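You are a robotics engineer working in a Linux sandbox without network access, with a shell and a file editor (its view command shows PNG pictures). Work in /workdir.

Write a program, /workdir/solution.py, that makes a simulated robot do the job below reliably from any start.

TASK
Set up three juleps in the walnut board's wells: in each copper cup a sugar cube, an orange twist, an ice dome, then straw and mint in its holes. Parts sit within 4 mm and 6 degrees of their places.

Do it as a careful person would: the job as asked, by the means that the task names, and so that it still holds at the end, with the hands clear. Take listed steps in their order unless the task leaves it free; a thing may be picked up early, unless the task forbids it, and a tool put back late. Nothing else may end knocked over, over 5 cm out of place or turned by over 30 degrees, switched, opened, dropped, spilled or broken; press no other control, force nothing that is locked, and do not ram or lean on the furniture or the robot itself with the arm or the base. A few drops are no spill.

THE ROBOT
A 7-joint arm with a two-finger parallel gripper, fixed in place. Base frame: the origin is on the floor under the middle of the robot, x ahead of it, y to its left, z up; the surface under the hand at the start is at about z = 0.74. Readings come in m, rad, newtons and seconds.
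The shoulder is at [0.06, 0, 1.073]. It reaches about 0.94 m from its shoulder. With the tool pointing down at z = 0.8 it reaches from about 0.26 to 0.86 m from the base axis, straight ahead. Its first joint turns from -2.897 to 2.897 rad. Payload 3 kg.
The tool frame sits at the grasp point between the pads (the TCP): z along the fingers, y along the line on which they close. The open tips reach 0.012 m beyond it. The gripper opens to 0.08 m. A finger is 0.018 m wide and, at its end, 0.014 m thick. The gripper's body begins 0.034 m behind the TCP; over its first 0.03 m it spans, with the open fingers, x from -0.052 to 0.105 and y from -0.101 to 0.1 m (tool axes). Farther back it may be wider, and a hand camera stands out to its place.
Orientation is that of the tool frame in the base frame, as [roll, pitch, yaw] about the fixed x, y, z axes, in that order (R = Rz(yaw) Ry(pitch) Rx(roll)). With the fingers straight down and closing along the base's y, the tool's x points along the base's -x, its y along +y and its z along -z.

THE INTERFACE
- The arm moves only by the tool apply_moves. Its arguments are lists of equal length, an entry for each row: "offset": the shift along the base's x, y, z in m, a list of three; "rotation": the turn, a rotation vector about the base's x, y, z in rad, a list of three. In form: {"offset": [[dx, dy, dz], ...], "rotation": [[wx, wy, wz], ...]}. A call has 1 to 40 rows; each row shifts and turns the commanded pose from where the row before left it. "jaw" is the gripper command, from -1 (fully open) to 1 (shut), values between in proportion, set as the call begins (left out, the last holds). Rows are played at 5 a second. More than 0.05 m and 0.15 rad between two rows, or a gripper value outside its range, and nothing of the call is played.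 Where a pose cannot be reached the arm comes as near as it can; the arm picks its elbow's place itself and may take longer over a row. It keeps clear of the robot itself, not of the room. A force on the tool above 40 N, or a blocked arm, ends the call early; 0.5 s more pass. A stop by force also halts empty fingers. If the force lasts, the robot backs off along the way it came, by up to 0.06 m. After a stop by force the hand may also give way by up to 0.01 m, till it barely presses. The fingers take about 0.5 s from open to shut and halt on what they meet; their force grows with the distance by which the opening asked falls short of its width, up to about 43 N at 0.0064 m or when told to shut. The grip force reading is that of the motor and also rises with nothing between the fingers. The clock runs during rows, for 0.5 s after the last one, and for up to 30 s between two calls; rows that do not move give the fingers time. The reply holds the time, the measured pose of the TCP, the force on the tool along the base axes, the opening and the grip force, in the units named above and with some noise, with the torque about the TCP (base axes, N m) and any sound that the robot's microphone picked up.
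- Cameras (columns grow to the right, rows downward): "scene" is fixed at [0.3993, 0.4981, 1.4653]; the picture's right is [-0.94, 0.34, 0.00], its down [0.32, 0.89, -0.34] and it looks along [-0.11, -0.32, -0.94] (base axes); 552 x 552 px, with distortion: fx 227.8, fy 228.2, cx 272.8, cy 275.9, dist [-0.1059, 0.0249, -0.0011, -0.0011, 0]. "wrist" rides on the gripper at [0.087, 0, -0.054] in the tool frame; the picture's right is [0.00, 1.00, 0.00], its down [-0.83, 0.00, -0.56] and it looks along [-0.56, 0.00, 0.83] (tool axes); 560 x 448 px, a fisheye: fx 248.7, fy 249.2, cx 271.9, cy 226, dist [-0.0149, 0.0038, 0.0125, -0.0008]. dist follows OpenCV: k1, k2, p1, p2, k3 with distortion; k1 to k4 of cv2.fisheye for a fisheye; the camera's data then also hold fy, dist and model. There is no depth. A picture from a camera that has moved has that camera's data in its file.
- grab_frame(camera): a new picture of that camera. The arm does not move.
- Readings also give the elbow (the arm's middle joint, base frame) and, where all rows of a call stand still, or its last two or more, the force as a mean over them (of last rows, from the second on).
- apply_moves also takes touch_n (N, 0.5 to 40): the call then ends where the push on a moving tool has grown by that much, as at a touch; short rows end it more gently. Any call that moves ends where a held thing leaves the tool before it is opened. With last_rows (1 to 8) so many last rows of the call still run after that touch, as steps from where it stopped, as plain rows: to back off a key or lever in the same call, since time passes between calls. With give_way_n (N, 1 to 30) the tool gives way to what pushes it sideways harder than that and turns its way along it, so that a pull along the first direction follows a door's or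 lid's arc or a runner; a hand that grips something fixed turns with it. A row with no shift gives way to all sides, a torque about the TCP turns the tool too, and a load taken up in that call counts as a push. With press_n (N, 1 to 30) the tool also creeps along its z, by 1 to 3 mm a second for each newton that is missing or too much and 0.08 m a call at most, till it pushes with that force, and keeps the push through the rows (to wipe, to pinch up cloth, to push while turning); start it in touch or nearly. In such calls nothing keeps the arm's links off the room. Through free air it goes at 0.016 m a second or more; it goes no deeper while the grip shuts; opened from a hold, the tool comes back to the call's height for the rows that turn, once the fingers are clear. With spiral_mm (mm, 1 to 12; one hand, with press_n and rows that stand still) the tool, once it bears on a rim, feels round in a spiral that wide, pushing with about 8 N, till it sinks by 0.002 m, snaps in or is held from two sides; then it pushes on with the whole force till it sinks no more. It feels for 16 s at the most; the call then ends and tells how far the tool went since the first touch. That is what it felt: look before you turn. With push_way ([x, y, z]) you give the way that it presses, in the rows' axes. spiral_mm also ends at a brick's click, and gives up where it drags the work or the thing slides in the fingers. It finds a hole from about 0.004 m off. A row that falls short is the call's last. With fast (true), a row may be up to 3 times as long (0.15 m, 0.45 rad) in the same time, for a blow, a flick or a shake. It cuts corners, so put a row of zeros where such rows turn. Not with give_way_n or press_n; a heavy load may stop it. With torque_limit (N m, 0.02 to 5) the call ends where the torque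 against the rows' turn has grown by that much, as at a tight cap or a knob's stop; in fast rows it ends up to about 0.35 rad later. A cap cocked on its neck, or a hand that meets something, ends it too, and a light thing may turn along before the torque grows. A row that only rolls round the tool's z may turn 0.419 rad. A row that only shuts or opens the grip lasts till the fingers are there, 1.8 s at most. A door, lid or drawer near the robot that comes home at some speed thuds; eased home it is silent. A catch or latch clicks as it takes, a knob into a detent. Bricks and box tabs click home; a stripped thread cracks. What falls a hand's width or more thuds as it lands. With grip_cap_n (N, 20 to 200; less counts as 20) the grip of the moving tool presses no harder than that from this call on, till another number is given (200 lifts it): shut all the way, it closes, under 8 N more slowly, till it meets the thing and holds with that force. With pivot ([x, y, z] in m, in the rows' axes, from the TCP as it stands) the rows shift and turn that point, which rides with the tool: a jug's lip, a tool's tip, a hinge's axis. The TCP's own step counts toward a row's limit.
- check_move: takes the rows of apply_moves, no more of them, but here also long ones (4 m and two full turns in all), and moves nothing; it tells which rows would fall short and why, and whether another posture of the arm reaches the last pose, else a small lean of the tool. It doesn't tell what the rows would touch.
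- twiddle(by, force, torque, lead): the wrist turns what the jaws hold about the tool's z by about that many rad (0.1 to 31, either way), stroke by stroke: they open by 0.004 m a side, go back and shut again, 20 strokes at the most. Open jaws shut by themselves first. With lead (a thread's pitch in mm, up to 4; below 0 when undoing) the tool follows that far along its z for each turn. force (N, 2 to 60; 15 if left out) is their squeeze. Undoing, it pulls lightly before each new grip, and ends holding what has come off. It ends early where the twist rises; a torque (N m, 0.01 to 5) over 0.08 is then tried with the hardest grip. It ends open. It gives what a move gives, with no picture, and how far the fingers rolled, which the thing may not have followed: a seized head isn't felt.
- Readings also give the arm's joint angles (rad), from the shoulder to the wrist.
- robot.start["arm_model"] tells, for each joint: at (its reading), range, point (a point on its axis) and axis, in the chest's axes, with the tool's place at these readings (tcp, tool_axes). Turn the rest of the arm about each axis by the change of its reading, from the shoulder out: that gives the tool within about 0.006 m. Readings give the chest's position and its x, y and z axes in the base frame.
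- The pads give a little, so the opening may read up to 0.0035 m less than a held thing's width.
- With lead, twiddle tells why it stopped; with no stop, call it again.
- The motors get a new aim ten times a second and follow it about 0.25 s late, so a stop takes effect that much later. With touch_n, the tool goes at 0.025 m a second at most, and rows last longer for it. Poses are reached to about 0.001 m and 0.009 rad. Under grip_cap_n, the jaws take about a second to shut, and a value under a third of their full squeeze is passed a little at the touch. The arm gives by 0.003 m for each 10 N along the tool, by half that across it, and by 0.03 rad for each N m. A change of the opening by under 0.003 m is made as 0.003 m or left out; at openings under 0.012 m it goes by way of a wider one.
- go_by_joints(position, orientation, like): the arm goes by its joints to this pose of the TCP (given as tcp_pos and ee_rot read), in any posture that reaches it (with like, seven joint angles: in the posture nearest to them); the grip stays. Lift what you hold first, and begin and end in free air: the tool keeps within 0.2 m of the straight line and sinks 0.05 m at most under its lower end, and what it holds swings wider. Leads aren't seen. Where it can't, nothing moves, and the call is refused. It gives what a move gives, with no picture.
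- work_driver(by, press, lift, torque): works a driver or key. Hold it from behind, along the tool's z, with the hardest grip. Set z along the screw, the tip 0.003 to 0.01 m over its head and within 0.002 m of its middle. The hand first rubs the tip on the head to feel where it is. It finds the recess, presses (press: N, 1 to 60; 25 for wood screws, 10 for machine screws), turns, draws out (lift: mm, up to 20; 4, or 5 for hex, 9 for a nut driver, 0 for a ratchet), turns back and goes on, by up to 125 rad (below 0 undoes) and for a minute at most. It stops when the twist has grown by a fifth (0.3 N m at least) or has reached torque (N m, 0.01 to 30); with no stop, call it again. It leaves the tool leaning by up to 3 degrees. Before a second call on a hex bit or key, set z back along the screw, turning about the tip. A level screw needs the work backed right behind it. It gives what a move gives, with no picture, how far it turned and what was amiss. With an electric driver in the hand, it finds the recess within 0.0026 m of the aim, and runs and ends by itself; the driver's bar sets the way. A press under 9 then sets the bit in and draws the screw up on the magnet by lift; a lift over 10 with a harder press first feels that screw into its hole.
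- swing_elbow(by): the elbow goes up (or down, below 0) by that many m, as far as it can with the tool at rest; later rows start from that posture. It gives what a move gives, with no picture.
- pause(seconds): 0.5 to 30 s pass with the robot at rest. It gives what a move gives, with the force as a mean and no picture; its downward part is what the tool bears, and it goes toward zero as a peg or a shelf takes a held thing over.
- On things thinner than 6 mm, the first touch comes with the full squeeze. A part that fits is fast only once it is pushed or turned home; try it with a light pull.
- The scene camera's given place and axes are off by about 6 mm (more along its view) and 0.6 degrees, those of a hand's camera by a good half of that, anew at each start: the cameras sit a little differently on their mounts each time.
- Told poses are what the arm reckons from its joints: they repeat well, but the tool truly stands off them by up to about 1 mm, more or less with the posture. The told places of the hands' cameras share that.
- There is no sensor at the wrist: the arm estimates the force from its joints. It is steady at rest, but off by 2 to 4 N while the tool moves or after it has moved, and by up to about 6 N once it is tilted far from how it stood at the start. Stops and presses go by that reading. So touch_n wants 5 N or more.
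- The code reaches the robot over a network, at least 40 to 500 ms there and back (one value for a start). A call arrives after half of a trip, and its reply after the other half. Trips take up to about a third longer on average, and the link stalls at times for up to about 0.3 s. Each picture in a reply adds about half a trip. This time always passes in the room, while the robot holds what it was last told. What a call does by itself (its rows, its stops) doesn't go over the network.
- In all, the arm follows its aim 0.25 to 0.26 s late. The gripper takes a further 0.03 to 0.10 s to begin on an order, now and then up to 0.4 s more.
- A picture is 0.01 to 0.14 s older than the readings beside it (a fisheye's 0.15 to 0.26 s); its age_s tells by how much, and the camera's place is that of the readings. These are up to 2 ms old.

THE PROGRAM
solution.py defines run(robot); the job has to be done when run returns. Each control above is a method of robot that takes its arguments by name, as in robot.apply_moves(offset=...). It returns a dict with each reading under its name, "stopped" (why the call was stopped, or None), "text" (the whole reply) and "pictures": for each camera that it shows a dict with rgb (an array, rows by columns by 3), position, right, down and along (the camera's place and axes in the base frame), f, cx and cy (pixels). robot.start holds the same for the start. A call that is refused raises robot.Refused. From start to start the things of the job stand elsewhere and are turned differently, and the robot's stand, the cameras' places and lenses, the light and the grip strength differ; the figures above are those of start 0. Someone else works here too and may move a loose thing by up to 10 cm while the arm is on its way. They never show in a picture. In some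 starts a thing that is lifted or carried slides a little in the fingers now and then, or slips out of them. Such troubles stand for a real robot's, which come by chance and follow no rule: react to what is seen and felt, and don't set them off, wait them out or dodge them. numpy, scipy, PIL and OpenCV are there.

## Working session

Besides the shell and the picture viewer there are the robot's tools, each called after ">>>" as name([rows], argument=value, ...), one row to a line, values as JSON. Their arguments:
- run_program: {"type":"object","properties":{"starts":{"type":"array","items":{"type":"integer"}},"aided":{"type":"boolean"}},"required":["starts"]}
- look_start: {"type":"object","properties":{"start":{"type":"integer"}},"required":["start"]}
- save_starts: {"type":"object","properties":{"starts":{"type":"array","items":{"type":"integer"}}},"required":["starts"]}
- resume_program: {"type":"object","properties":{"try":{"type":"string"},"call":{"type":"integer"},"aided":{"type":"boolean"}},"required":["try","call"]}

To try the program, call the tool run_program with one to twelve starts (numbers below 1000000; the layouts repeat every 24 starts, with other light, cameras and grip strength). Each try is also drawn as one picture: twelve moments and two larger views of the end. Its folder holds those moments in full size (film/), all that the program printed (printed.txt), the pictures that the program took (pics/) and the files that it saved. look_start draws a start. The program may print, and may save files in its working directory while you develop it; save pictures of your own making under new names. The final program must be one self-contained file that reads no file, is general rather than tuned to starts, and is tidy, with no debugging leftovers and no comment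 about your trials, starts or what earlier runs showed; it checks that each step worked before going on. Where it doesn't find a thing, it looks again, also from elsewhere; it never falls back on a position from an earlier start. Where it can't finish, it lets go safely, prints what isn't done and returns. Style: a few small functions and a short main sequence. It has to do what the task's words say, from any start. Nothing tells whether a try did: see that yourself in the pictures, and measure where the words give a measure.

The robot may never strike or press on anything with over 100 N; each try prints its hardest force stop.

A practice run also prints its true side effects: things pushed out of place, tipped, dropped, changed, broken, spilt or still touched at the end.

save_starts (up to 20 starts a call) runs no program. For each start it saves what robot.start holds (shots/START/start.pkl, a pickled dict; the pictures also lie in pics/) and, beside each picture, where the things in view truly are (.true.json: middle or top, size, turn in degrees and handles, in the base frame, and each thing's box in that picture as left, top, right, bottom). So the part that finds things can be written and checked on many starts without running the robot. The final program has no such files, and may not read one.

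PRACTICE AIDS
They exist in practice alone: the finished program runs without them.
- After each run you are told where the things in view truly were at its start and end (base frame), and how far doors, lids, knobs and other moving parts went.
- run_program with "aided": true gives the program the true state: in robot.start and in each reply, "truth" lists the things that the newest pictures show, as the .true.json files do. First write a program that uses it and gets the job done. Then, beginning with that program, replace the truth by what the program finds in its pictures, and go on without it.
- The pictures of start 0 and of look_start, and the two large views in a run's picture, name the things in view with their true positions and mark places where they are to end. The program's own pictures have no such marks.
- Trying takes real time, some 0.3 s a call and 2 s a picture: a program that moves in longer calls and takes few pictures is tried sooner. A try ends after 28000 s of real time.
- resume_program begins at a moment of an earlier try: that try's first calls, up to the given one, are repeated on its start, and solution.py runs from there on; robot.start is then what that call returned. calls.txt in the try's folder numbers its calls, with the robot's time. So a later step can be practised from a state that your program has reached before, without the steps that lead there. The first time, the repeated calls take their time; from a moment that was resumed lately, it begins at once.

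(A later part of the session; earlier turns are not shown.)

```bash
cd /workdir; cat src/k_job.py; cat exp/log.py; cat dev.py; cat lg.sh lr.sh ed.py
```

```text
# ------------------------------------------------------------------ taking a part

def look_closely(counter, part, yaw):
    """Measures a loose part from near by; raises Trouble if it isn't where it was."""
    hand, kind = counter.hand, part.kind
    hand.open(max(kind.opening, 0.05))
    pictures = hand.look_round(part.middle + 0.04 * UP * (kind in (CUP, DOME, STRAW)), yaw, 0.2 if kind is MINT else 0.16)
    seen = [other for other in find(kind, pictures, part.middle, 0.02)
            if np.linalg.norm(other.middle - part.middle) < 0.006 and other.way @ part.way > 0.99]
    if not seen:
        counter.look_about(kind, part.middle)
        raise Trouble(f"a {kind.name} isn't where it was")
    spin = turn_vector(seen[0].pose.R.T @ part.pose.R)[2]
    part.pose = seen[0].pose.spun(spin - wrap(spin, 2 * np.pi / max(kind.turns, 2)) * (kind.turns != ROUND))


def approach(hand, part, grasp):
    hand.open(part.kind.opening)
    hand.travel((part.pose @ grasp).backed(0.04))
    hand.raise_elbow()


def take(counter, part, grasp):
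    """Goes the last way to a part, grips it and lifts it."""
    hand, goal = counter.hand, part.pose @ grasp
    try:
        if not hand.feel(goal) and np.linalg.norm(hand.pose.p - goal.p) > 0.003:
            raise Trouble(f"the fingers met something beside a {part.kind.name}")
        hand.grip(part, grasp)
    except Trouble:
        counter.planner.shunned.append(goal)
        hand.open(part.kind.opening)
        hand.move(goal.backed(0.04), stride=0.015)
        raise
    counter.refresh()
    hand.go(hand.aim.shifted(0.008 * UP), hand.aim.shifted((0.03 if part.kind in (CUP, DOME) else 0.05) * UP), stride=0.015)


def fetch(counter, part, grasp):
    """Looks at a loose part and takes it, if it still lies there when the hand arrives."""
    hand = counter.hand
    for _ in range(2):
        look_closely(counter, part, hand.joints.split(part.pose @ grasp)[1])
        approach(hand, part, grasp)
        if still_shows(hand.snap(), part):
            break
    take(counter, part, grasp)
    hand.snap()


def showings(hand, pose):
    """Tool poses, turned like this one, that show the foot of the load against bare marble; the nearest first."""
    low, shape = pose.R @ hand.held(0.015 * UP), hand.shape()
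    sight = low - pose.R @ LENS
    for spot in sorted(hand.relief.open_spots()[:14], key=lambda spot: apart(spot, pose.p)):
        nears = (Pose(spot + sight * height / sight[2] - low, pose.R) for height in (0.05, 0.08, 0.12))
        yield from islice((near for near in nears
                           if hand.headroom(near, shape) <= 0 and hand.joints.solve(near) is not None), 1)


def measure_load(hand, pose):
    """Finds out how a cup, straw or stalk hangs from the fingers while the tool is turned like this pose."""
    kind = hand.load.kind
    for near in islice(chain([pose] * (kind is MINT), showings(hand, pose)), 4):
        hand.travel(near)
        picture = hand.snap()
        guess = picture.tool @ hand.held
        seen = fit_held_cup(picture, guess) if kind is CUP else fit_held(picture, kind, guess)
        if seen.quality > 0.65:
            hand.held = picture.tool.inverse() @ seen.pose
            return
    raise Trouble(f"a {kind.name} doesn't hang as it should")


def set_down(counter, pose):
    """Lowers the load to a pose on the counter and leaves it there."""
    hand = counter.hand
    goal = pose @ hand.held.inverse()
    goal = goal.shifted(UP * max(COUNTER + 0.003 - tips(goal)[:, 2].min(), 0.0))
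    hand.travel(goal.shifted(0.04 * UP))
    hand.feel(goal)
    hand.release()
    counter.refresh()


def put_back(counter):
    """Takes the load back to where it came from."""
    hand, part = counter.hand, counter.hand.load
    if part.kind in (STRAW, MINT) and part.way[2] > 0.9:
        thread_in(hand, part.pose)
        hand.release()
    else:
        set_down(counter, part.pose)


def lay_out(counter, stalk, seat):
    """Lays a stalk that is hard to get at on the bare counter, so that it can be taken from there to its seat."""
    hand = counter.hand
    cost, pose = counter.choose(crown_grasps(stalk), stalk)
    if cost == np.inf:
        raise Trouble("a mint stalk is out of reach")
    grasp, level = stalk.pose.inverse() @ pose, heading(bearing(stalk.way))
    flat = turn(swing(stalk.way, unit(level + 0.11 * UP))) @ stalk.pose.R
    for spot, yaw in product(hand.relief.open_spots()[:12], ALL_ROUND[::3]):
        laid = Part(MINT, spot)
        laid.pose = Pose(spot + 0.004 * UP - 0.07 * turn(yaw * UP) @ level, turn(yaw * UP) @ flat)
        if (hand.relief.fine(laid.pose(skin(MINT, 0.004)) + 0.005 * UP) < 0.1
                and counter.choose([laid.pose @ grasp], stalk)[0] < 1.0 and counter.plan(laid, seat)[0] < 1.5):
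            break
    else:
        raise Trouble("there is no room to lay a mint stalk out")
    fetch(counter, stalk, grasp)
    set_down(counter, laid.pose)
    counter.note(MINT, hand.look_round(stalk.middle, hand.joints.split(hand.aim)[1], 0.22), stalk.middle, 0.06)
    counter.refresh()


# ------------------------------------------------------------------ putting a part in its place

def over(hand, seat, height):
    """The tool's pose that holds its load this high over where it is let go."""
    return release_pose(hand.load.kind, seat, hand.held.inverse()).shifted(height * UP)


def feel_in(hand, seat, depth):
    """Lowers the load into an opening this deep; tells whether it went in, and else lifts it off the rim again."""
    hand.settle(seat)
    hand.feel(hand.aim.shifted(UP * (over(hand, seat, 0.0).p[2] - hand.aim.p[2])))
    hand.snap()
    if hand.pose.p[2] - over(hand, seat, 0.0).p[2] < 0.005:
        return True
    sunk = seat.p[2] + depth - (hand.pose @ hand.held).p[2]
    hand.held = hand.held.shifted(np.clip(sunk - 0.001, -0.003, 0.003) * hand.held.R[:, 2])
    hand.go(hand.aim.shifted(UP * (0.01 + max(sunk, 0.0))))
    return False


def set_cup(hand, seat):
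    """Centres a cup over its well by sight and lowers it, trying a little to all sides if it catches."""
    seen = None
    for aside in 0.001 * np.vstack([np.zeros((3, 3)), 0.8 * circle(5), -1.5 * circle(7)]):
        if not seen or seen.quality < 0.6:
            measure_load(hand, over(hand, seat, 0.0))
            hand.travel(over(hand, seat, WELL_DEPTH + 0.018))
        hand.go(over(hand, seat, WELL_DEPTH + 0.008))
        picture = hand.snap()
        seen, well = fit_cup_and_well(picture, picture.tool @ hand.held, seat)
        if seen.quality > 0.6:
            hand.held, seat = picture.tool.inverse() @ seen.pose, well
        hand.go(over(hand, seat.shifted(aside), WELL_DEPTH + 0.003))
        if feel_in(hand, seat.shifted(aside), WELL_DEPTH):
            return
    raise Trouble("a cup catches on the edge of its well")


def set_dome(hand, seat):
    depth = CUP_HEIGHT - DOME.seat[2]
    hand.travel(over(hand, seat, depth + 0.01))
    for aside in 0.002 * np.vstack([np.zeros(3), circle(4)]):
        hand.snap()
        hand.go(over(hand, seat.shifted(aside), depth - 0.002))
        if feel_in(hand, seat.shifted(aside), depth):
            return
    raise Trouble("an ice dome catches on its cup's rim")


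def drop_in(hand, seat):
    """Holds a cube or twist just over its cup; a cube so level that it won't tumble as it lands."""
    hand.travel(over(hand, seat, 0.02))
    hand.snap()
    hand.go(over(hand, seat, 0.009))
    if hand.load.kind is CUBE:
        hand.level(over(hand, seat, 0.0).R)
    hand.feel(hand.aim.shifted(over(hand, seat, 0.0).p - hand.pose.p))
    hand.snap()


def thread_in(hand, seat):
    """Feeds a straw or stalk into its hole, having measured how it hangs from the fingers."""
    for aside in 0.0012 * np.vstack([np.zeros((2, 3)), circle(6)]):
        measure_load(hand, over(hand, seat, 0.09))
        height = seat.p[2] + HOLE_DEPTH + 0.006 - (over(hand, seat, 0.0) @ hand.held).p[2]
        hand.travel(over(hand, seat, height + 0.012))
        hand.go(over(hand, seat.shifted(aside), height))
        hand.snap()
        if feel_in(hand, seat.shifted(aside), HOLE_DEPTH):
            return
    raise Trouble(f"a {hand.load.kind.name} doesn't find its hole")


def stand_up(counter, stalk, seat):
    """Takes a stalk from above, and leans it from the middle of its hole's floor on the wall away from the straw."""
    hand = counter.hand
    sides = [stalk.pose @ grasp_on(MINT, 0.0, bearing(seat.R[:, 0]) - stalk.yaw + yaw) for yaw in (0.0, np.pi)]
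    cost, pose = counter.choose(sides, stalk)
    if cost == np.inf:
        raise Trouble("there is no room to stand a mint stalk up")
    grasp = stalk.pose.inverse() @ pose
    approach(hand, stalk, grasp)
    take(counter, stalk, grasp)
    stalk.pose = seat.spun(stalk.yaw - bearing(seat.R[:, 0]))
    thread_in(hand, stalk.pose)
    leaning = Pose(seat.p, turn(swing(UP, seat.R @ [-0.0015, 0, HOLE_DEPTH])) @ stalk.pose.R)
    hand.go(hand.aim.shifted(0.003 * UP), (leaning @ hand.held.inverse()).shifted(0.003 * UP), stride=0.004)
    hand.settle(seat)
    hand.go(hand.aim.shifted(UP * (seat.p[2] - 0.0003 - (hand.pose @ hand.held).p[2])))
    hand.snap()
    hand.release()


def deliver(counter, part, seat):
    hand, kind = counter.hand, part.kind
    {CUP: set_cup, CUBE: drop_in, TWIST: drop_in, DOME: set_dome}.get(kind, thread_in)(hand, seat)
    hand.release()
    part.pose = seat


def bring(counter, kind, well):
    """Takes the handiest loose part of a kind to its seat at a well."""
    seat = counter.seat(kind, well)
    if not any(part.kind is kind for part in counter.loose):
        counter.search([kind], counter.sweep(-0.03))
    plans = [(*counter.plan(part, seat, counter.host(kind, well)), part) for part in counter.loose if part.kind is kind]
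    if not plans:
        raise Missing(f"no {kind.name} can be found")
    cost, grasp, spin, part = min(plans, key=lambda option: option[0])
    if kind is MINT and cost > 3.5:
        stalk = min((option[3] for option in plans), key=lambda stalk: counter.choose(crown_grasps(stalk), stalk)[0])
        if cost == np.inf or counter.choose(crown_grasps(stalk), stalk)[0] < cost - 1:
            return lay_out(counter, stalk, seat)
    if cost == np.inf:
        raise Missing(f"a {kind.name} is out of reach")
    fetch(counter, part, grasp)
    deliver(counter, part, seat.spun(spin))
    counter.loose.remove(part)
    counter.placed[well][kind] = part
    counter.refresh()


def reseat(counter, part, seat):
    """Lifts a cup, dome or straw that sits badly, and puts it in again."""
    cost, grasp, spin = counter.plan(part, seat)
    if cost == np.inf:
        raise Missing(f"a {part.kind.name} sits badly and is out of reach")
    approach(counter.hand, part, grasp)
    take(counter, part, grasp)
    deliver(counter, part, seat.spun(spin))


# ------------------------------------------------------------------ checking and setting right

def inspect(counter, kind, well):
    """The part as it stands at its seat, or None."""
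    hand, seat = counter.hand, counter.seat(kind, well)
    hand.open(max(hand.width, 0.06))
    if kind in (STRAW, MINT):
        yaws = counter.board.yaw + np.array([0.25, 0.75, 1.25, 1.75]) * np.pi
        yaws = sorted(yaws, key=lambda yaw: wrap(yaw - hand.joints.azimuth(seat.p) - 0.8))
        stick = fit_planted(kind, [hand.look(seat.p + 0.195 * UP - 0.1 * heading(yaw), yaw, 0.3) for yaw in yaws], seat.p)
        return stick if stick.quality > 0.6 else None
    if kind in (CUBE, TWIST):
        cup = counter.host(kind, well)
        seen = fit_in_cup(kind, hand.look_round(cup.pose(0.015 * UP), counter.board.yaw + np.pi / 2, 0.14, 0.06), cup, seat)
        return seen if seen.quality > (0.7 if kind is CUBE else 0.0) else None
    pictures = hand.look_round(seat(kind.outline[-1][0] * UP), hand.joints.split(hand.aim)[1], 0.14)
    return next(iter(find(kind, pictures, seat.p, 0.025, floor=seat.p[2])), None)


def error(part, seat):
    """How far a part is from its seat, as a share of the 4 mm and 6 degrees that are allowed."""
    turned = 0.0 if part.kind.turns == ROUND else wrap(part.yaw - bearing(seat.R[:, 0]), 2 * np.pi / part.kind.turns)
    return max(np.linalg.norm(part.foot - seat.p) / 0.004, apart(part.middle, seat.p) / 0.004,
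               np.hypot(turned, np.arccos(min(part.way[2], 1.0))) / np.radians(6))


def check(counter, kind, well):
    """Looks at a part that has been put in; tells whether it is in its place, and else tries to set it right."""
    part, seat = counter.placed[well][kind], counter.seat(kind, well)
    seen = inspect(counter, kind, well)
    if not seen:
        del counter.placed[well][kind]
        counter.look_about(kind, seat.p)
        raise Trouble(f"a {kind.name} didn't arrive in its place")
    if kind is TWIST:
        return True
    part.pose = seen.face(counter.board.yaw).pose if kind.turns != ROUND else seen.pose
    counter.refresh()
    if kind is CUBE or error(part, seat) < (0.98 if kind is MINT else 0.7):
        return True
    (stand_up if kind is MINT else reseat)(counter, part, seat)
    return False


def recover(counter, kind, well):
    """Frees the hand after a trouble, and finds out where its load has got to."""
    hand, part = counter.hand, counter.hand.load
    if part and hand.holds(part.kind):
        with suppress(Trouble):
            return put_back(counter)
    if hand.load:
        spot, hand.load = hand.pose.p, None
        hand.open(parting(part.kind))
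        hand.move(hand.aim.backed(0.04))
        if part in counter.loose and apart(spot, counter.seat(kind, well).p) < 0.03:
            counter.loose.remove(part)
            counter.placed[well][kind] = part
        elif part in counter.loose:
            counter.loose.remove(part)
            counter.look_about(kind, spot)


def fit(counter, kind, well):
    """Brings a part of a kind to its place at a well; tells whether it is there."""
    troubled = False
    for _ in range(14):
        try:
            if troubled:
                troubled = False
                recover(counter, kind, well)
            if kind not in counter.placed[well]:
                bring(counter, kind, well)
            elif check(counter, kind, well):
                return True
        except Trouble as trouble:
            print(trouble)
            troubled = True
            if isinstance(trouble, Missing):
                break
    return False


def run(robot):
    hand = Hand(robot)
    counter = survey(hand)
    steps = list(product((CUP, CUBE, TWIST, DOME), (2, 1, 0))) + [(kind, well) for well in (2, 1, 0) for kind in (STRAW, MINT)]
    for kind, well in steps:
        if not (counter.host(kind, well) and fit(counter, kind, well)):
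            print(f"not done: the {kind.name} of julep {well + 1}")
    hand.travel(Pose(at_height(counter.board.foot, 1.1), facing(counter.far)))
    hand.snap()


# ---------------------------------------------------------------- development log
import pickle, sys, traceback, time
np.set_printoptions(linewidth=200, suppress=True, precision=1)
LOG = dict(frames=[], events=[], calls=[], tag=[], truth={})
_out = open('log.txt', 'w')
def say(*a):
    _print('%4d %6.1f' % (len(LOG['calls']), LOG['calls'][-1]['time_s'] if LOG['calls'] else 0), *a, file=_out, flush=True)
_print = print
def print(*a):
    say('PRINT', *a)
NAMES = {'copper cup': 'cup', 'sugar cube': 'cube', 'orange twist': 'twist', 'ice dome': 'dome', 'straw': 'straw', 'mint stalk': 'mint', 'walnut board': 'board'}
def true_of(part, at=None):
    at = part.middle if at is None else at
    T = [t for t in LOG.get('T', []) if NAMES[part.kind.name] in t['name'] and 'block' not in t['name']]
    return min(T, key=lambda t: np.linalg.norm(t['centre'] - at), default=None)
def versus(part):
    t = true_of(part)
    if t is None: return 'no truth'
    return 'true-est %s yaw %.0f tilt %d' % ((t['centre'] - part.middle) * 1e3, np.degrees(wrap(np.radians(t['yaw']) - part.yaw, 2 * np.pi / part.kind.turns)), t['tilt'])
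class Spy:
    def __init__(s, robot): s.r = robot; s.start = robot.start; s.Refused = robot.Refused
    def __getattr__(s, name):
        f = getattr(s.r, name)
        def call(**k):
            r = f(**k)
            LOG['calls'].append({**{q: r.get(q) for q in ('time_s', 'tcp_pos', 'ee_rot', 'contact_force', 'grip_width', 'finger_force', 'stopped', 'joint angles', 'sound')}, 'name': name, 'tag': '/'.join(LOG['tag'])})
            if r.get('time_s') is None: LOG['calls'][-1]['time_s'] = LOG['calls'][-2]['time_s']
            if name == 'grab_frame': LOG['T'] = r.get('truth', [])
            if r.get('stopped'): say('STOP', '/'.join(LOG['tag']), r['stopped'][:150], r.get('contact_force'), r.get('tcp_pos'))
            if name not in ('grab_frame', 'apply_moves'): say('CALL', name, r['text'][:100].replace('\n', ' '))
            elif 'short' in r['text']: say('SHORT', '/'.join(LOG['tag']), r['text'][:160].replace('\n', ' '))
            if r.get('sound'): say('SOUND', r['sound'])
            return r
        return call
def traced(name, after=None, owner=None):
    f = getattr(owner, name) if owner else globals()[name]
    def g(*a, **k):
        LOG['tag'].append(name)
        try: r = f(*a, **k)
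        finally: LOG['tag'].pop()
        if after: after(r, *a, **k)
        return r
    setattr(owner, name, g) if owner else globals().__setitem__(name, g)
def _frame(r, hand):
    rec = dict(call=len(LOG['calls']), p=hand.pose.p, R=hand.pose.R, width=hand.width, tag='/'.join(LOG['tag']), truth=LOG['T'], step=LOG.get('step'),
               load=hand.load and hand.load.kind.name, held=hand.load and tuple(hand.held), cam={k: v for k, v in r[0].items() if k != 'rgb'})
    LOG['frames'].append(rec); LOG['mount'], LOG['white'] = hand.mount, hand.white
    if hand.load:
        q = Part(hand.load.kind, [0, 0, 0]); q.pose = hand.pose @ hand.held; t = true_of(q)
        if t: say('   held', rec['tag'], 'off', (t['centre'] - q.middle) @ hand.pose.R * 1e3, 'tilt %d/%.0f' % (t['tilt'], np.degrees(np.arccos(min(q.way[2], 1)))), 'yaw %.0f' % np.degrees(wrap(np.radians(t['yaw']) - q.yaw, 2 * np.pi / q.kind.turns)), 'w %.1f f %.1f' % (hand.width * 1e3, hand.squeeze), 'level', turn_vector(q.pose.R @ turn(-q.yaw * UP))[:2] * 1e3 if q.way[2] > 0.99 else '')
def _inspect(r, counter, kind, well):
    seat = counter.seat(kind, well); q = Part(kind, seat.p, bearing(seat.R[:, 0]))
    say('   inspect', kind.name, well, 'TRUE vs seat:', versus(q), '| seen', r and ('foot %s mid %s yaw %.1f tilt %.1f q %.2f' % ((r.foot - seat.p) @ seat.R * 1e3, (r.middle - q.middle) @ seat.R * 1e3, np.degrees(wrap(r.yaw - q.yaw, 2 * np.pi / kind.turns)), np.degrees(np.arccos(r.way[2])), r.quality)))
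    LOG['events'].append(('inspect', len(LOG['frames']), kind.name, well, tuple(seat), true_of(q)))
def _survey(c, hand):
    say('survey mount', hand.mount * 1e3, [(NAMES[k.name], sum(p.kind is k for p in c.loose)) for k in KINDS[1:]], 'board %.0f' % np.degrees(wrap(c.board.yaw - c.far + np.pi / 2)))
    LOG['counter'] = c
traced('frame', _frame, Hand)
traced('survey', _survey)
traced('inspect', _inspect)
traced('look_closely', lambda r, c, part, *a: say('   close', versus(part)))
traced('plan', lambda r, c, part, *a, **k: LOG['tag'][-1:] == ['lay_out'] or say('   plan', part.middle * 1e3, '%.1f' % r[0], '' if r[1] is None else 'tilt %.2f' % np.arccos(-r[1].R[2, 2])), Counter)
traced('look_about', lambda r, c, kind, spot: say('   about', [p.middle * 1e3 for p in c.loose if p.kind is kind]), Counter)
traced('still_shows', lambda r, *a: r or say('   NOT THERE'))
traced('fit_held_cup', lambda r, pic, pose: say('   fit_cup q %.2f' % r.quality, 'moved', (r.foot - pose.p) @ pic.tool.R * 1e3, versus(r)))
def _level(r, h, axes): say('   level', (h.pose.R[:, 2] - axes[:, 2]) * 1e3, (told_axes(LOG['frames'][-1]['cam']).T @ tool_from_camera(h.sights)[0])[:, 2] * 1e3 - axes[:, 2] * 1e3)
traced('level', _level, Hand)
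traced('settle', lambda r, h, goal, *a: say('   settle', (goal.p - (h.pose @ h.held).p)[:2] * 1e3), Hand)
traced('pinch_lightly', lambda r, h, *a: say('   pinch', r, h.width, h.squeeze), Hand)
traced('grip', None, Hand)
traced('fit_held', lambda r, pic, kind, pose: say('   fit_held q %.2f' % r.quality, 'moved', (r.foot - pose.p) @ pic.tool.R * 1e3, versus(r)))
traced('lay_out', lambda r, *a: say('   laid out'))
for _n in ('take', 'fetch', 'set_cup', 'set_dome', 'drop_in', 'thread_in', 'stand_up', 'recover', 'measure_load', 'put_back', 'reseat', 'set_down'): traced(_n)
_fit = fit
def fit(counter, kind, well):
    LOG['step'] = (kind.name, well); say('FIT', kind.name, well); return _fit(counter, kind, well)
_run = run
def run(robot):
    t = time.time()
    try: _run(Spy(robot))
    except Exception: say(traceback.format_exc()); _print('CRASH')
    say('END real %.0f' % (time.time() - t))
    c = LOG.pop('counter', None)
    if c: LOG.update(middle=c.middle, far=c.far, fixed=c.hand.relief.fixed, counter_map=c.hand.relief.counter, seats={(k.name, w): tuple(c.seat(k, w)) for k in KINDS[1:] for w in range(3) if c.host(k, w)})
    LOG['sights'] = c and c.hand.sights
    LOG['start'] = {k: v for k, v in robot.start.items() if k != 'pictures'}
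    pickle.dump(LOG, open('log.pkl', 'wb'))
traced('fit_cup_and_well', lambda r, pic, pose, seat: say('   gap q %.2f' % r[0].quality, 'cup', ((r[0].foot - pose.p) @ pic.tool.R * 1e3)[:2], 'well', ((r[1].p - seat.p) @ pic.tool.R * 1e3)[:2]))
traced('feel_in', lambda r, *a: r or say('   CAUGHT'))
import glob,pickle,time,sys
exec(''.join(open(f).read() for f in sorted(glob.glob('/workdir/src/*.py'))))
COUNTER=0.74
def loadset(s,mount=None):
    d=pickle.load(open(f'/workdir/data/s{s}.pkl','rb'))
    if mount is None:
        try: mount=pickle.load(open('/workdir/data/mounts.pkl','rb'))[s]
        except Exception: mount=np.zeros(6)
    white=white_of([v['pic'] for v in d['views']])
    P=[Picture(v['pic'],Pose(v['p'],v['R']),v['width'],mount,white) for v in d['views']]
    return P,d
def truth(d,name): return [t for t in d['truth'] if name in t['name']]
def save(f,im): cv2.imwrite('/workdir/v/'+f,np.clip(im,0,255).astype(np.uint8)[...,::-1] if im.ndim==3 else np.clip(im,0,255).astype(np.uint8))
def tile(ims,cols):
    ims=list(ims)
    while len(ims)%cols: ims.append(np.zeros_like(ims[0]))
    return np.vstack([np.hstack(ims[i:i+cols]) for i in range(0,len(ims),cols)])
np.set_printoptions(linewidth=170,suppress=True,precision=2)
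class Run:
    def __init__(s,name):
        s.dir=glob.glob(f'/workdir/runs/{name}*')[0] if '_' not in name else '/workdir/runs/'+name
        s.L=pickle.load(open(s.dir+'/log.pkl','rb')); s.F=s.L['frames']
        names=sorted(glob.glob(s.dir+'/pics/*_wrist.png'),key=lambda n:int(n.split('/')[-1].split('_')[0]))[1:]
        for f,n in zip(s.F,names): f['file']=n
    def rgb(s,f): return cv2.imread(f['file'])[...,::-1]
    def pic(s,f): return Picture({**f['cam'],'rgb':s.rgb(f)},Pose(f['p'],f['R']),f['width'],s.L['mount'],s.L['white'])
    def sel(s,tag=None,kind=None,well=None): return [f for f in s.F if (tag is None or f['tag']==tag) and (kind is None or f['step'] and kind in f['step'][0]) and (well is None or f['step'] and f['step'][1]==well)]
def label(im,t):
    im=np.ascontiguousarray(im).astype(np.uint8); cv2.putText(im,str(t),(3,13),0,0.45,(255,255,0),1); return im
NM={'cup':CUP,'cube':CUBE,'twist':TWIST,'dome':DOME,'straw':STRAW,'mint':MINT,'board':BOARD}
def true_part(t):
    k=next((k for n,k in NM.items() if n in t['name'] and 'block' not in t['name']),None)
    if k is None: return None
    return Part(k,np.array(t['centre'])-UP*(k.outline[-1][0]/2 if k.outline else 0.011),np.radians(t['yaw']))
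def relief_of(r):
    rel=Relief.__new__(Relief); rel.grid=Grid(r.L['middle'],0.8,0.002); rel.fixed=r.L['fixed']; return rel
import os
def scene(s):
    f=f'/workdir/data/scene{s}.pkl'
    if os.path.exists(f): d=pickle.load(open(f,'rb'))
    else:
        r=Run(sorted(os.path.basename(os.path.dirname(x)) for x in glob.glob(f'/workdir/runs/*_start{s}/log.pkl'))[-1])
        P=[r.pic(f) for f in r.F if not f['step']][-31:]; o,n=r.L['middle'],r.L['far']; mid=o-0.1*heading(n)-0.03*heading(n+np.pi/2)
        parts=[(k.name,f.pose.p,f.pose.R) for k in KINDS for f in find(k,P,mid,0.45)[:3]]
        d=dict(o=o,n=n,parts=parts,points=surfaces(P),plain=plain_marble(P,o),start=r.L['start']); pickle.dump(d,open(f,'wb'))
    parts=[]
    for name,p,R in d['parts']:
        q=Part([k for k in KINDS if k.name==name][0],p); q.pose=Pose(p,R); parts.append(q)
    return d,parts
#!/bin/bash
# usage: lg.sh run_dir [from-pattern] [to-pattern]
sed -e 's/stopped in row \([0-9]*\): the force on the tool changed.*as the tool got/touch r\1/; s/; the commanded pose is now the measured one//; s/TRUE vs seat: true-est/T/; s/true-est/t-e/; s/  */ /g; s/\[ /[/g' runs/$1/log.txt | awk '{$2="";print}' | awk '{k=$0; sub(/^[0-9]+ +/,"",k); if(k!=p)print; p=k}' | cut -c1-170
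#!/bin/bash
# usage: lr.sh run from to  (call numbers)
./lg.sh $1 | awk -v a=$2 -v b=$3 '$1>=a && $1<=b' | grep -v -E "CALL swing|settle|  level " | sed -e 's/ level \[.*//; s/thread_in/thr/; s/measure_load/ml/'
def sub(f,a,b,n=1):
    f='/workdir/src/'+f if '/' not in f else f
    s=open(f).read(); assert a in s,(f,a); open(f,'w').write(s.replace(a,b,n))
def cut(f,a,b,new=''):
    f='/workdir/src/'+f if '/' not in f else f
    s=open(f).read(); i=s.index(a); j=s.index(b,i+1) if b else len(s); open(f,'w').write(s[:i]+new+s[j:])
```

View /workdir/start0/pics/000_scene.png

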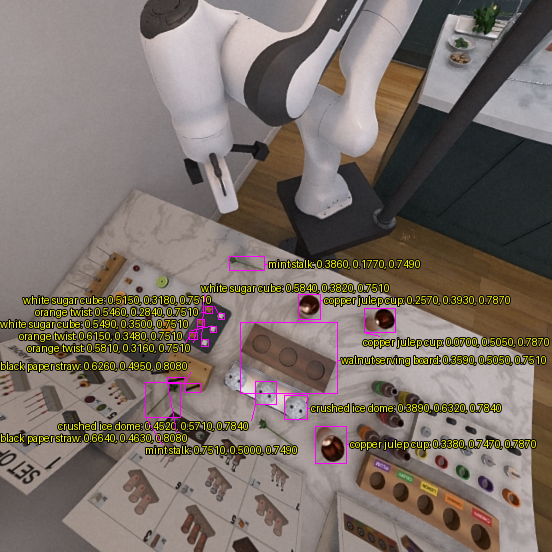

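```bash
cd /workdir; for s in 100 101 102 103 104 105 106 107 108 109 110 111; do echo "== $s"; ./lg.sh 043_start$s | grep -E "inspect (sugar|orange)" | sed -e 's/inspect //; s/| seen//; s/foot.*mid//' | cut -c1-120; done
```

```text
== 100
532  sugar cube 2 T [-0.6 0.7 -0.5] yaw -1 tilt 0   [-1.6 0.1 0. ] yaw 1.5 tilt 0.0 q 0.93
874  sugar cube 1 T [-0.1 -1. -0.1] yaw -1 tilt 0   [-1.7 1.4 -0. ] yaw -0.0 tilt 0.0 q 0.87
910  orange twist 2 T [-1.4 -0.2 0. ] yaw -4 tilt 0   [-0.7 0.1 0. ] yaw 176.5 tilt 0.0 q 0.51
953  orange twist 1 T [-1.9 0.1 0.4] yaw 0 tilt 0   [-1.8 -0.2 0. ] yaw -175.5 tilt 0.0 q 0.51
== 101
== 102
359  sugar cube 2 T [-0.3 1.1 -0.5] yaw 0 tilt 0   [-3.4 22.7 0. ] yaw 13.7 tilt 0.0 q 0.81
419  sugar cube 1 T [3.3 -2.1 0.5] yaw -1 tilt 0   [-6. 21.4 0.1] yaw 14.2 tilt 0.0 q 0.73
496  sugar cube 0 T [0.1 3. -0. ] yaw -10 tilt 180   [-1.1 -2.8 -0. ] yaw -8.7 tilt 0.0 q 0.96
532  orange twist 2 T [-1. 0.6 -0. ] yaw 2 tilt 0   [-1. 0.5 0. ] yaw -175.6 tilt 0.0 q 0.47
572  orange twist 1 T [-0.4 0.3 1. ] yaw 1 tilt 0   [-0.5 0. 0. ] yaw -177.6 tilt 0.0 q 0.48
609  orange twist 0 T [-0.6 2.5 0.5] yaw -1 tilt 0   [-1. -1.5 0. ] yaw -175.6 tilt 0.0 q 0.49
== 103
337  sugar cube 2 T [-8.2 -11. -1.2] yaw -23 tilt 0   [8.7 10.9 -0.3] yaw -23.9 tilt 0.0 q 0.87
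446  sugar cube 1 T [-0.1 -1.6 0.8] yaw 29 tilt 180   [-0.5 2.3 -0.1] yaw 31.1 tilt 0.0 q 0.91
527  sugar cube 0 T [-0.2 -0.6 -0.4] yaw 0 tilt 0   [0.4 0.4 0.2] yaw -1.0 tilt 0.0 q 0.96
566  orange twist 2 T [7.3 6.5 4.3] yaw -12 tilt 90   [-5.5 -0.4 0. ] yaw -39.0 tilt 0.0 q 0.11
606  orange twist 1 T [-0.7 -0.1 1.3] yaw 3 tilt 0   [-0.5 1.5 0. ] yaw -171.0 tilt 0.0 q 0.54
646  orange twist 0 T [-1.7 -0.1 0.1] yaw -1 tilt 0   [2. -0. 0.] yaw -177.0 tilt 0.0 q 0.48
== 104
358  sugar cube 2 T [-0.2 0.2 -1.7] yaw 0 tilt 0   [-0.2 -0.1 -0.1] yaw 0.1 tilt 0.0 q 0.87
400  sugar cube 1 T [-0.4 -1.8 -1.6] yaw 0 tilt 0   [0.4 -3. 0.1] yaw -1.1 tilt 0.0 q 0.96
433  orange twist 2 T [1.5 -1.2 -1.2] yaw 1 tilt 0   [3.4 0.7 0. ] yaw 91.0 tilt 0.0 q 0.34
468  orange twist 1 T [2.2 -2.2 -1.1] yaw 0 tilt 0   [5.6 0.1 0. ] yaw 77.0 tilt 0.0 q 0.40
== 105
538  sugar cube 2 T [1.5 -0.4 -0.5] yaw -0 tilt 0   [0.8 0.6 0.1] yaw -0.4 tilt 0.0 q 0.99
873  sugar cube 1 T [-2.7 3.3 0. ] yaw -0 tilt 0   [-2.8 3.4 0.1] yaw -0.7 tilt 0.0 q 0.97
1211  sugar cube 0 T [0.8 0. -1.4] yaw -0 tilt 0   [0.3 0.3 -0.2] yaw 1.3 tilt 0.0 q 0.93
1244  orange twist 2 T [2.2 -0.9 0. ] yaw -0 tilt 0   [-5.1 2.9 0. ] yaw 31.6 tilt 0.0 q 0.15
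1280  orange twist 1 T [1.9 -1.2 0.5] yaw -3 tilt 0   [-6. -0.2 0. ] yaw 21.6 tilt 0.0 q 0.14
1313  orange twist 0 T [1.5 -0.5 -0.9] yaw 1 tilt 0   [-5.1 2.9 0. ] yaw 27.6 tilt 0.0 q 0.11
== 106
386  sugar cube 2 T [1.1 0.1 -1.2] yaw -0 tilt 0   [-1.3 0.4 -0.3] yaw 0.3 tilt 0.0 q 0.91
485  sugar cube 1 T [-3.6 1.7 -1.5] yaw 8 tilt 0   [3.6 -2. -0.2] yaw 8.0 tilt 0.0 q 0.98
548  sugar cube 0 T [-1.6 -6.6 -1.9] yaw -35 tilt 90   [2.1 6.4 -0.5] yaw -17.0 tilt 0.0 q 0.90
585  orange twist 2 T [1.6 2.3 -0.7] yaw 8 tilt 0   [-3.3 -2.1 0. ] yaw -165.1 tilt 0.0 q 0.58
622  orange twist 1 T [-1.1 -0. -1. ] yaw -0 tilt 0   [0. 0. 0.] yaw -177.1 tilt 0.0 q 0.61
662  orange twist 0 T [-0.1 -1.3 4.6] yaw 1 tilt 74   [3. 3.7 0. ] yaw 176.9 tilt 0.0 q 0.65
== 107
1001  sugar cube 2 T [0.9 -0.3 1.1] yaw 0 tilt 0   [0. 2.1 -0. ] yaw -0.5 tilt 0.0 q 1.00
1356  sugar cube 1 T [3.5 1.9 1.2] yaw 3 tilt 0   [0.4 5.1 -0.3] yaw 3.5 tilt 0.0 q 1.00
1389  orange twist 2 T [-0.1 -7.4 2.6] yaw -3 tilt 32   [-5.6 1.5 0. ] yaw 110.0 tilt 0.0 q 0.29
1422  orange twist 1 T [-0.5 -8.3 1.7] yaw -8 tilt 0   [1.7 -5.3 0. ] yaw 176.0 tilt 0.0 q 0.23
== 108
266  sugar cube 2 T [16.6 1.4 -1.6] yaw 22 tilt 0   [10. 13.6 -0.2] yaw 19.9 tilt 0.0 q 0.99
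310  sugar cube 1 T [-0.2 -0.9 -1.4] yaw -0 tilt 0   [-0.2 -0.4 -0.3] yaw -0.3 tilt 0.0 q 0.99
472  sugar cube 0 T [0.2 -0.6 -1.8] yaw 1 tilt 0   [-0.2 0.2 -0.2] yaw 0.3 tilt 0.0 q 0.99
505  orange twist 2 T [0.7 -2.9 13.9] yaw -0 tilt 0   [-0.4 1. 0. ] yaw 179.9 tilt 0.0 q 0.43
541  orange twist 1 T [0.8 -2.2 -0.9] yaw -4 tilt 0   [-4.7 2.9 0. ] yaw -150.1 tilt 0.0 q 0.34
577  orange twist 0 T [-0.8 -0.9 -1.3] yaw 6 tilt 60   [-0.6 -1.4 0. ] yaw -174.1 tilt 0.0 q 0.35
== 109
360  sugar cube 2 T [0.7 -0.3 -0.3] yaw -0 tilt 0   [-1. 0.3 -0.1] yaw -1.2 tilt 0.0 q 0.91
552  sugar cube 1 T [0.6 0.5 0.3] yaw -0 tilt 0   [-0.7 -0.2 0.2] yaw 0.1 tilt 0.0 q 0.93
911  sugar cube 0 T [5.4 -9.8 -1.2] yaw 1 tilt 180   [4.3 10.3 -0.1] yaw 1.9 tilt 0.0 q 0.94
948  orange twist 2 T [-2.1 0.9 0.2] yaw -1 tilt 0   [-0.9 -2.1 0. ] yaw -179.0 tilt 0.0 q 0.57
989  orange twist 1 T [-1.2 1.7 0.8] yaw 3 tilt 0   [-1.6 -2.7 0. ] yaw -173.0 tilt 0.0 q 0.60
1029  orange twist 0 T [0.6 -1.5 13.3] yaw 1 tilt 28   [-0.1 3.9 0. ] yaw -177.0 tilt 0.0 q 0.66
== 110
242  sugar cube 2 T [-1.1 0.6 -0.1] yaw -0 tilt 0   [-0.5 0.1 0.2] yaw -0.7 tilt 0.0 q 1.00
348  sugar cube 1 T [-0.8 0.3 0.4] yaw -0 tilt 0   [-0.4 -0.4 -0. ] yaw -0.8 tilt 0.0 q 1.00
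398  sugar cube 0 T [-1.3 -0.5 -1.2] yaw -0 tilt 0   [-0.2 -0.5 -0.2] yaw 0.0 tilt 0.0 q 1.00
434  orange twist 2 T [0.9 -0.6 0.4] yaw -0 tilt 0   [-1.7 2.5 0. ] yaw -178.1 tilt 0.0 q 0.29
469  orange twist 1 T [-0.8 0.2 0.9] yaw -0 tilt 0   [-2.1 0.7 0. ] yaw 179.9 tilt 0.0 q 0.42
502  orange twist 0 T [-0.3 -0.7 -0.7] yaw -0 tilt 0   [-1.4 0. 0. ] yaw 179.9 tilt 0.0 q 0.45
== 111
344  sugar cube 2 T [0.8 -0.6 0.4] yaw -0 tilt 0   [0.2 1.2 -0. ] yaw 0.2 tilt 0.0 q 1.00
681  sugar cube 1 T [1.3 6.6 0.4] yaw -34 tilt 90   [-6.8 1.7 -0.4] yaw -34.5 tilt 0.0 q 1.00
758  sugar cube 0 T [9.7 -10. -0. ] yaw -0 tilt 0   [9.8 8.8 -0.2] yaw -0.2 tilt 0.0 q 1.00
791  orange twist 2 T [0.3 -3.3 0.9] yaw -0 tilt 0   [-4.9 3.1 0. ] yaw -145.3 tilt 0.0 q 0.27
824  orange twist 1 T [-0.2 -3. 0.9] yaw -9 tilt 0   [0.5 1. 0. ] yaw 164.7 tilt 0.0 q 0.38
860  orange twist 0 T [-3.8 5.4 5.5] yaw -117 tilt 90   [-5.5 2.1 0. ] yaw 128.7 tilt 0.0 q 0.14
```

```bash
cd /workdir; ls runs/043_start100 | head; ls runs/043_start100/pics | wc -l; for s in 100 101 102 103 104 105 106 107 108 109 110 111; do tail -1 runs/043_start$s/log.txt; done; du -sh runs; df -h /workdir | tail -1
```

```text
calls.txt
film
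film.png
log.pkl
log.txt
pics
printed.txt
solution.py
598
1310 2046.0 END real 2226
1395 1866.0 END real 2168
1173 1726.7 END real 2036
1566 2366.4 END real 2424
1476 2344.6 END real 2521
1679 2017.3 END real 2376
1662 2397.6 END real 2452
2288 2756.4 END real 3051
1406 1982.6 END real 2191
1747 2800.0 END real 2681
1535 2326.3 END real 2355
1447 2009.3 END real 2262
4.3G	runs
/dev/vda        252G  6.2G   75G   8% /
```

```bash
cd /workdir; ./lr.sh 043_start107 1357 1425; ./lr.sh 043_start106 549 586; ./lr.sh 043_start108 506 578;  ./lr.sh 043_start111 759 825
```

```text
1363  close t-e [3. -2.6 0. ] yaw 0 tilt 0
1374  held fetch off [3.6 -0.6 0.2] tilt 0/0 yaw 0 w 14.1 f 19.2
1376  held drop_in off [3.5 0.1 -0.1] tilt 0/0 yaw 0 w 14.1 f 19.2
1380  held drop_in off [4.1 -0.2 -0. ] tilt 0/0 yaw 0 w 14.1 f 18.8
1389  inspect orange twist 2 T [-0.1 -7.4 2.6] yaw -3 tilt 32 | seen foot [-5.6 1.5 0. ] mid [-5.6 1.5 0. ] yaw 110.0 tilt 0.0 q 0.29
1389  FIT orange twist 1
1389  plan [534.4 361.7 751. ] 0.0 tilt 0.00
1389  plan [600.4 429.4 751. ] 4.1 tilt 0.00
1396  close t-e [2.8 -2.2 0. ] yaw 0 tilt 0
1407  held fetch off [3.1 0.2 0.6] tilt 0/0 yaw 0 w 14.1 f 19.1
1409  held drop_in off [3. -0.3 0.3] tilt 1/0 yaw -0 w 14.1 f 18.4
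1413  held drop_in off [3. -0.6 0.4] tilt 1/0 yaw -0 w 14.1 f 18.9
1422  inspect orange twist 1 T [-0.5 -8.3 1.7] yaw -8 tilt 0 | seen foot [1.7 -5.3 0. ] mid [1.7 -5.3 0. ] yaw 176.0 tilt 0.0 q 0.23
1422  PRINT not done: the orange twist of julep 1
1422  FIT ice dome 2
1422  plan [393.9 710.3 782.8] 0.0 tilt 0.00
1422  plan [518.4 585.8 782.8] 0.8 tilt 0.15
1422  plan [456.1 648.1 782.8] 0.2 tilt 0.00
555  close t-e [-0.6 -0.8 0. ] yaw -2 tilt 0
566  held fetch off [0.4 0.5 -0.5] tilt 0/0 yaw 0 w 14.4 f 18.5
569  held drop_in off [0.8 0.2 0.1] tilt 0/0 yaw 0 w 14.4 f 18.6
573  held drop_in off [0.2 0. 0.1] tilt 0/0 yaw 0 w 14.4 f 19.5
585  inspect orange twist 2 T [1.6 2.3 -0.7] yaw 8 tilt 0 | seen foot [-3.3 -2.1 0. ] mid [-3.3 -2.1 0. ] yaw -165.1 tilt 0.0 q 0.58
585  FIT orange twist 1
585  plan [646.2 -102.2 751. ] 6.7 tilt 0.00
585  plan [599.9 -104.8 751. ] 3.4 tilt 0.00
512  close t-e [1. -1. 0.] yaw 0 tilt 0
526  held fetch off [-2.1 -0.7 -0.1] tilt 0/0 yaw -0 w 14.4 f 16.3
528  held drop_in off [-2. -0.1 0.1] tilt 0/0 yaw -0 w 14.4 f 15.5
532  held drop_in off [-1.9 -0.5 -0.3] tilt 0/0 yaw -0 w 14.4 f 15.6
541  inspect orange twist 1 T [0.8 -2.2 -0.9] yaw -4 tilt 0 | seen foot [-4.7 2.9 0. ] mid [-4.7 2.9 0. ] yaw -150.1 tilt 0.0 q 0.34
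541  FIT orange twist 0
541  plan [606.5 375.9 751. ] 7.9 tilt 0.00
548  close t-e [0.3 -1.3 0. ] yaw 1 tilt 0
562  held fetch off [-0.8 -0.3 -0.8] tilt 1/0 yaw -1 w 14.4 f 16.5
564  held drop_in off [-1.2 -0.1 -0.6] tilt 0/0 yaw -0 w 14.4 f 16.1
568  held drop_in off [-1. -0.6 -0.9] tilt 0/0 yaw -0 w 14.4 f 16.5
577  inspect orange twist 0 T [-0.8 -0.9 -1.3] yaw 6 tilt 60 | seen foot [-0.6 -1.4 0. ] mid [-0.6 -1.4 0. ] yaw -174.1 tilt 0.0 q 0.35
577  FIT ice dome 2
577  plan [404.3 635.6 785. ] 0.0 tilt 0.00
577  plan [516.1 499.5 785. ] 0.0 tilt 0.00
577  plan [460.2 567.5 785. ] 0.0 tilt 0.00
765  close t-e [-0.3 -2.5 0. ] yaw 2 tilt 0
769  STOP fetch/take touch r2 [-0.2, 0.7, 1.3] [0.5534, -0.0541, 0.7603]
776  held fetch off [1.5 0.3 -0.6] tilt 0/0 yaw -0 w 14.4 f 16.2
778  held drop_in off [1.6 -0.2 -0.3] tilt 0/0 yaw -0 w 14.4 f 16.0
782  held drop_in off [1.5 -0.3 -0.1] tilt 0/0 yaw -0 w 14.4 f 16.1
791  inspect orange twist 2 T [0.3 -3.3 0.9] yaw -0 tilt 0 | seen foot [-4.9 3.1 0. ] mid [-4.9 3.1 0. ] yaw -145.3 tilt 0.0 q 0.27
791  FIT orange twist 1
791  plan [600.6 -54.6 751. ] 3.0 tilt 0.00
791  plan [647.4 -56.3 751. ] 3.0 tilt 0.00
798  close t-e [-0.3 -1.9 0. ] yaw 3 tilt 0
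809  held fetch off [1.7 0.3 0.1] tilt 0/0 yaw -1 w 14.1 f 18.1
811  held drop_in off [2. 0.4 0.2] tilt 0/0 yaw -0 w 14.1 f 17.4
815  held drop_in off [2.3 0.3 0.1] tilt 0/0 yaw -0 w 14.1 f 17.7
824  inspect orange twist 1 T [-0.2 -3. 0.9] yaw -9 tilt 0 | seen foot [0.5 1. 0. ] mid [0.5 1. 0. ] yaw 164.7 tilt 0.0 q 0.38
824  FIT orange twist 0
824  plan [647.4 -56.3 751. ] 1.2 tilt 0.00
```

```bash
cd /workdir; ls toy exp; head -60 toy/*.py | cut -c1-200 | head -120
```

```text
exp:
common.py
d1.py
d2.py
e1.py
e2.py
e3.py
e4.py
e5.py
e6.py
e7.py
h.py
l1.py
l2.py
l3.py
log.py
m1.py
m2.py
m3.py
m4.py
m5.py
s1.py
s2.py
s3.py
s4.py
s5.py
spiral.py
x.py

toy:
drop.py
drop2.py
drop3.py
drop4.py
scan.pkl
scan.py
==> toy/drop.py <==
import mujoco,numpy as np,itertools
from scipy.spatial.transform import Rotation as Ro
def model(dt,solref,floor,multi,cone):
    g={'cyl':'<geom type="cylinder" size="0.025 0.002" pos="0 0 0.002" mass="0.04"/>','box':'<geom type="box" size="0.025 0.025 0.002" pos="0 0 0.002" mass="0.04"/>'}[floor]
    return mujoco.MjModel.from_xml_string(f'''<mujoco><option timestep="{dt}" cone="{cone}" impratio="10" integrator="implicitfast"><flag multiccd="{multi}"/></option>
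<default><geom solref="{solref} 1" solimp="0.95 0.99 0.001" friction="0.8 0.005 0.0001" condim="4"/></default>
<worldbody><geom type="box" size="1 1 0.02" pos="0 0 -0.02"/><body><freejoint/>{g}</body><body pos="0.009 0 0.1"><freejoint/><geom type="box" size="0.0075 0.0075 0.0075" mass="0.004"/></body></worldbo
rng=np.random.default_rng(0)
for dt,solref,floor,multi in [(0.002,0.004,'cyl','enable'),(0.002,0.01,'cyl','enable'),(0.001,0.004,'cyl','enable'),(0.002,0.004,'box','enable'),(0.002,0.01,'box','enable'),(0.002,0.004,'cyl','disable
    m=model(dt,solref,floor,multi,'elliptic'); row=[]
    for tilt in (0,0.5,1,2,3,4,6,10,20):
        ok=0
        for k in range(30):
            d=mujoco.MjData(m); a=rng.uniform(0,6.28); d.qpos[9]=0.1+rng.uniform(0,0.003)
            d.qpos[10:14]=np.roll(Ro.from_rotvec(np.array([np.cos(a),np.sin(a),0])*tilt*1e-3).as_quat(),1)
            mujoco.mj_step(m,d,int(0.6/dt))
            ok+= np.hypot(d.qpos[7]-0.009,d.qpos[8])<0.003 and 2*np.arccos(min(1,abs(d.qpos[10])))<0.09
        row.append(int(ok))
    print(dt,solref,floor,multi,row)

==> toy/drop2.py <==
import mujoco,numpy as np,sys
from scipy.spatial.transform import Rotation as Ro
def model(dt=0.002,solref=0.004,mu=0.8,cone='elliptic',imp=10,mass=0.004):
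    walls=''.join(f'<geom type="box" size="0.001 0.0055 0.0475" pos="{0.027*np.cos(a)} {0.027*np.sin(a)} 0.0475" quat="{" ".join(map(str,np.roll((Ro.from_rotvec([0,0,a])*Ro.from_rotvec([0,0.042,0])).a
    return mujoco.MjModel.from_xml_string(f'''<mujoco><option timestep="{dt}" cone="{cone}" impratio="{imp}" integrator="implicitfast"><flag multiccd="enable"/></option>
<default><geom solref="{solref} 1" solimp="0.95 0.99 0.001" friction="{mu} 0.005 0.0001" condim="4"/></default>
<worldbody><geom type="box" size="1 1 0.02" pos="0 0 -0.02"/><body><freejoint/><geom type="cylinder" size="0.025 0.002" pos="0 0 0.002" mass="0.03"/>{walls}</body><body pos="0.009 0 0.1"><freejoint/><
def drop(m,tv,h,x=0.009):
    d=mujoco.MjData(m); d.qpos[7]=x; d.qpos[9]=h
    d.qpos[10:14]=np.roll(Ro.from_rotvec(tv).as_quat(),1)
    mujoco.mj_step(m,d,int(0.6/m.opt.timestep))
    R=Ro.from_quat(np.roll(d.qpos[10:14],-1)).as_matrix()
    return d.qpos[7]-x-d.qpos[0],d.qpos[8]-d.qpos[1],np.degrees(np.arctan2(R[1,0],R[0,0])),np.degrees(np.arccos(np.clip(R[2,2],-1,1)))
if __name__=='__main__':
  rng=np.random.default_rng(0)
  for mu in (0.5,0.8,1.0):
    m=model(mu=mu); row=[]
    for tilt in (1,2,3,5,10,20,50,100,200,300):
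        o=np.array([drop(m,np.array([np.cos(a),np.sin(a),0])*tilt*1e-3,0.098+rng.uniform(0,0.003)) for a in rng.uniform(0,6.28,40)])
        row.append('%d:%d/%d'%(tilt,((np.hypot(o[:,0],o[:,1])<0.0035)&(abs(o[:,2])<5)&(o[:,3]<5)).sum(),(o[:,3]>5).sum()))
    print(mu,*row)

==> toy/drop3.py <==
from drop2 import *
rng=np.random.default_rng(0)
for kw in (dict(mu=0.8),dict(mu=1.0,imp=1,cone='pyramidal'),dict(mu=0.6,solref=0.005)):
    m=model(**kw); print(kw)
    for a in (0,10,22,45):
        row=[]
        for tilt in (5,20,40,60,80,100,120,140,170):
            o=np.array([drop(m,np.array([np.cos(np.radians(a)),np.sin(np.radians(a)),0])*tilt*1e-3+rng.normal(0,0.003,3),h) for h in 0.098+np.arange(20)*0.00013])
            row.append('%d:%2d/%2d'%(tilt,((np.hypot(o[:,0],o[:,1])<0.0035)&(abs(o[:,2])<5)&(o[:,3]<5)).sum(),(o[:,3]>5).sum()))
        print(a,*row)

==> toy/drop4.py <==
from drop2 import *
rng=np.random.default_rng(0)
for kw in (dict(mu=0.8),dict(mu=1.0,imp=1,cone='pyramidal'),dict(mu=0.6,solref=0.005)):
    m=model(**kw); print(kw)
    for a in (45,135):
      for tilt in (60,80,100):
            o=np.array([drop(m,np.array([np.cos(np.radians(a)),np.sin(np.radians(a)),0])*tilt*1e-3+rng.normal(0,0.006,3)*[1,1,0],h) for h in 0.1+np.arange(40)*0.000065])*[1e3,1e3,1,1]
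            print(a,tilt,o.mean(0).round(1),o.std(0).round(1),np.abs(o).max(0).round(1))

==> toy/scan.py <==
import mujoco,numpy as np,pickle,time
from scipy.spatial.transform import Rotation as Ro
def model(dt,tc,dr,mu,cone,imp,solimp,condim,noslip,floor,th,cupm,native,mass):
    walls=''.join(f'<geom type="box" size="0.001 0.0055 0.0475" pos="{0.027*np.cos(a)} {0.027*np.sin(a)} 0.0475" quat="{" ".join(map(str,np.roll((Ro.from_rotvec([0,0,a])*Ro.from_rotvec([0,0.042,0])).a
    g={'cyl':f'<geom type="cylinder" size="0.025 {th/2}"','box':f'<geom type="box" size="0.02 0.02 {th/2}"'}[floor]
    return mujoco.MjModel.from_xml_string(f'''<mujoco><option timestep="{dt}" cone="{cone}" impratio="{imp}" noslip_iterations="{noslip}" integrator="implicitfast"><flag multiccd="enable" nativeccd="{
<default><geom solref="{tc} {dr}" solimp="{solimp}" friction="{mu} 0.005 0.0001" condim="{condim}"/></default>
<worldbody><geom type="box" size="1 1 0.02" pos="0 0 -0.02"/><body><freejoint/>{g} pos="0 0 {th/2}" mass="{cupm/5}"/>{walls}</body><body pos="0.009 0 0.1"><freejoint/><geom type="box" size="0.0075 0.0
def drop(m,tv,h,x=0.009,w=(0,0,0)):
    d=mujoco.MjData(m); d.qpos[7]=x; d.qpos[9]=h; d.qvel[9:12]=w
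    d.qpos[10:14]=np.roll(Ro.from_rotvec(tv).as_quat(),1)
    mujoco.mj_step(m,d,int(0.55/m.opt.timestep))
    R=Ro.from_quat(np.roll(d.qpos[10:14],-1)).as_matrix()
    return d.qpos[7]-x-d.qpos[0],d.qpos[8]-d.qpos[1],np.degrees(np.arctan2(R[1,0],R[0,0])),np.degrees(np.arccos(np.clip(R[2,2],-1,1)))
def stat(o): return int(((np.hypot(o[:,0],o[:,1])<0.0035)&(abs(o[:,2])<5)&(o[:,3]<5)).sum()),int((o[:,3]>5).sum())
if __name__=='__main__':
    rng=np.random.default_rng(0); c=lambda *a:a[rng.integers(len(a))]; t=time.time(); out=[]
    while time.time()-t<150:
        k=dict(dt=c(0.001,0.002,0.002,0.004,0.005),tc=c(0.002,0.004,0.005,0.008,0.01,0.02),dr=c(1,1,1,0.5,0.7),mu=c(0.4,0.6,0.8,1.0),cone=c('elliptic','pyramidal'),imp=c(1,10,20),solimp=c('0.9 0.95 0.
        m=model(**k)
        a=stat(np.array([drop(m,np.array([0.057,0.057*c(1,-1),0])+rng.normal(0,0.002,3),h) for h in 0.098+np.arange(10)*0.00026]))
        if a[1]<6: continue
        b=stat(np.array([drop(m,rng.normal(0,0.0004,3),h) for h in 0.098+np.arange(10)*0.00026]))
        e=stat(np.array([drop(m,rng.normal(0,0.003,3),h) for h in 0.098+np.arange(10)*0.00026]))
        out.append((k,a,b,e))
        if b[0]>=5: print(*k.values(),a,b,e)
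    pickle.dump(out,open('scan.pkl','wb')); print(len(out))
```

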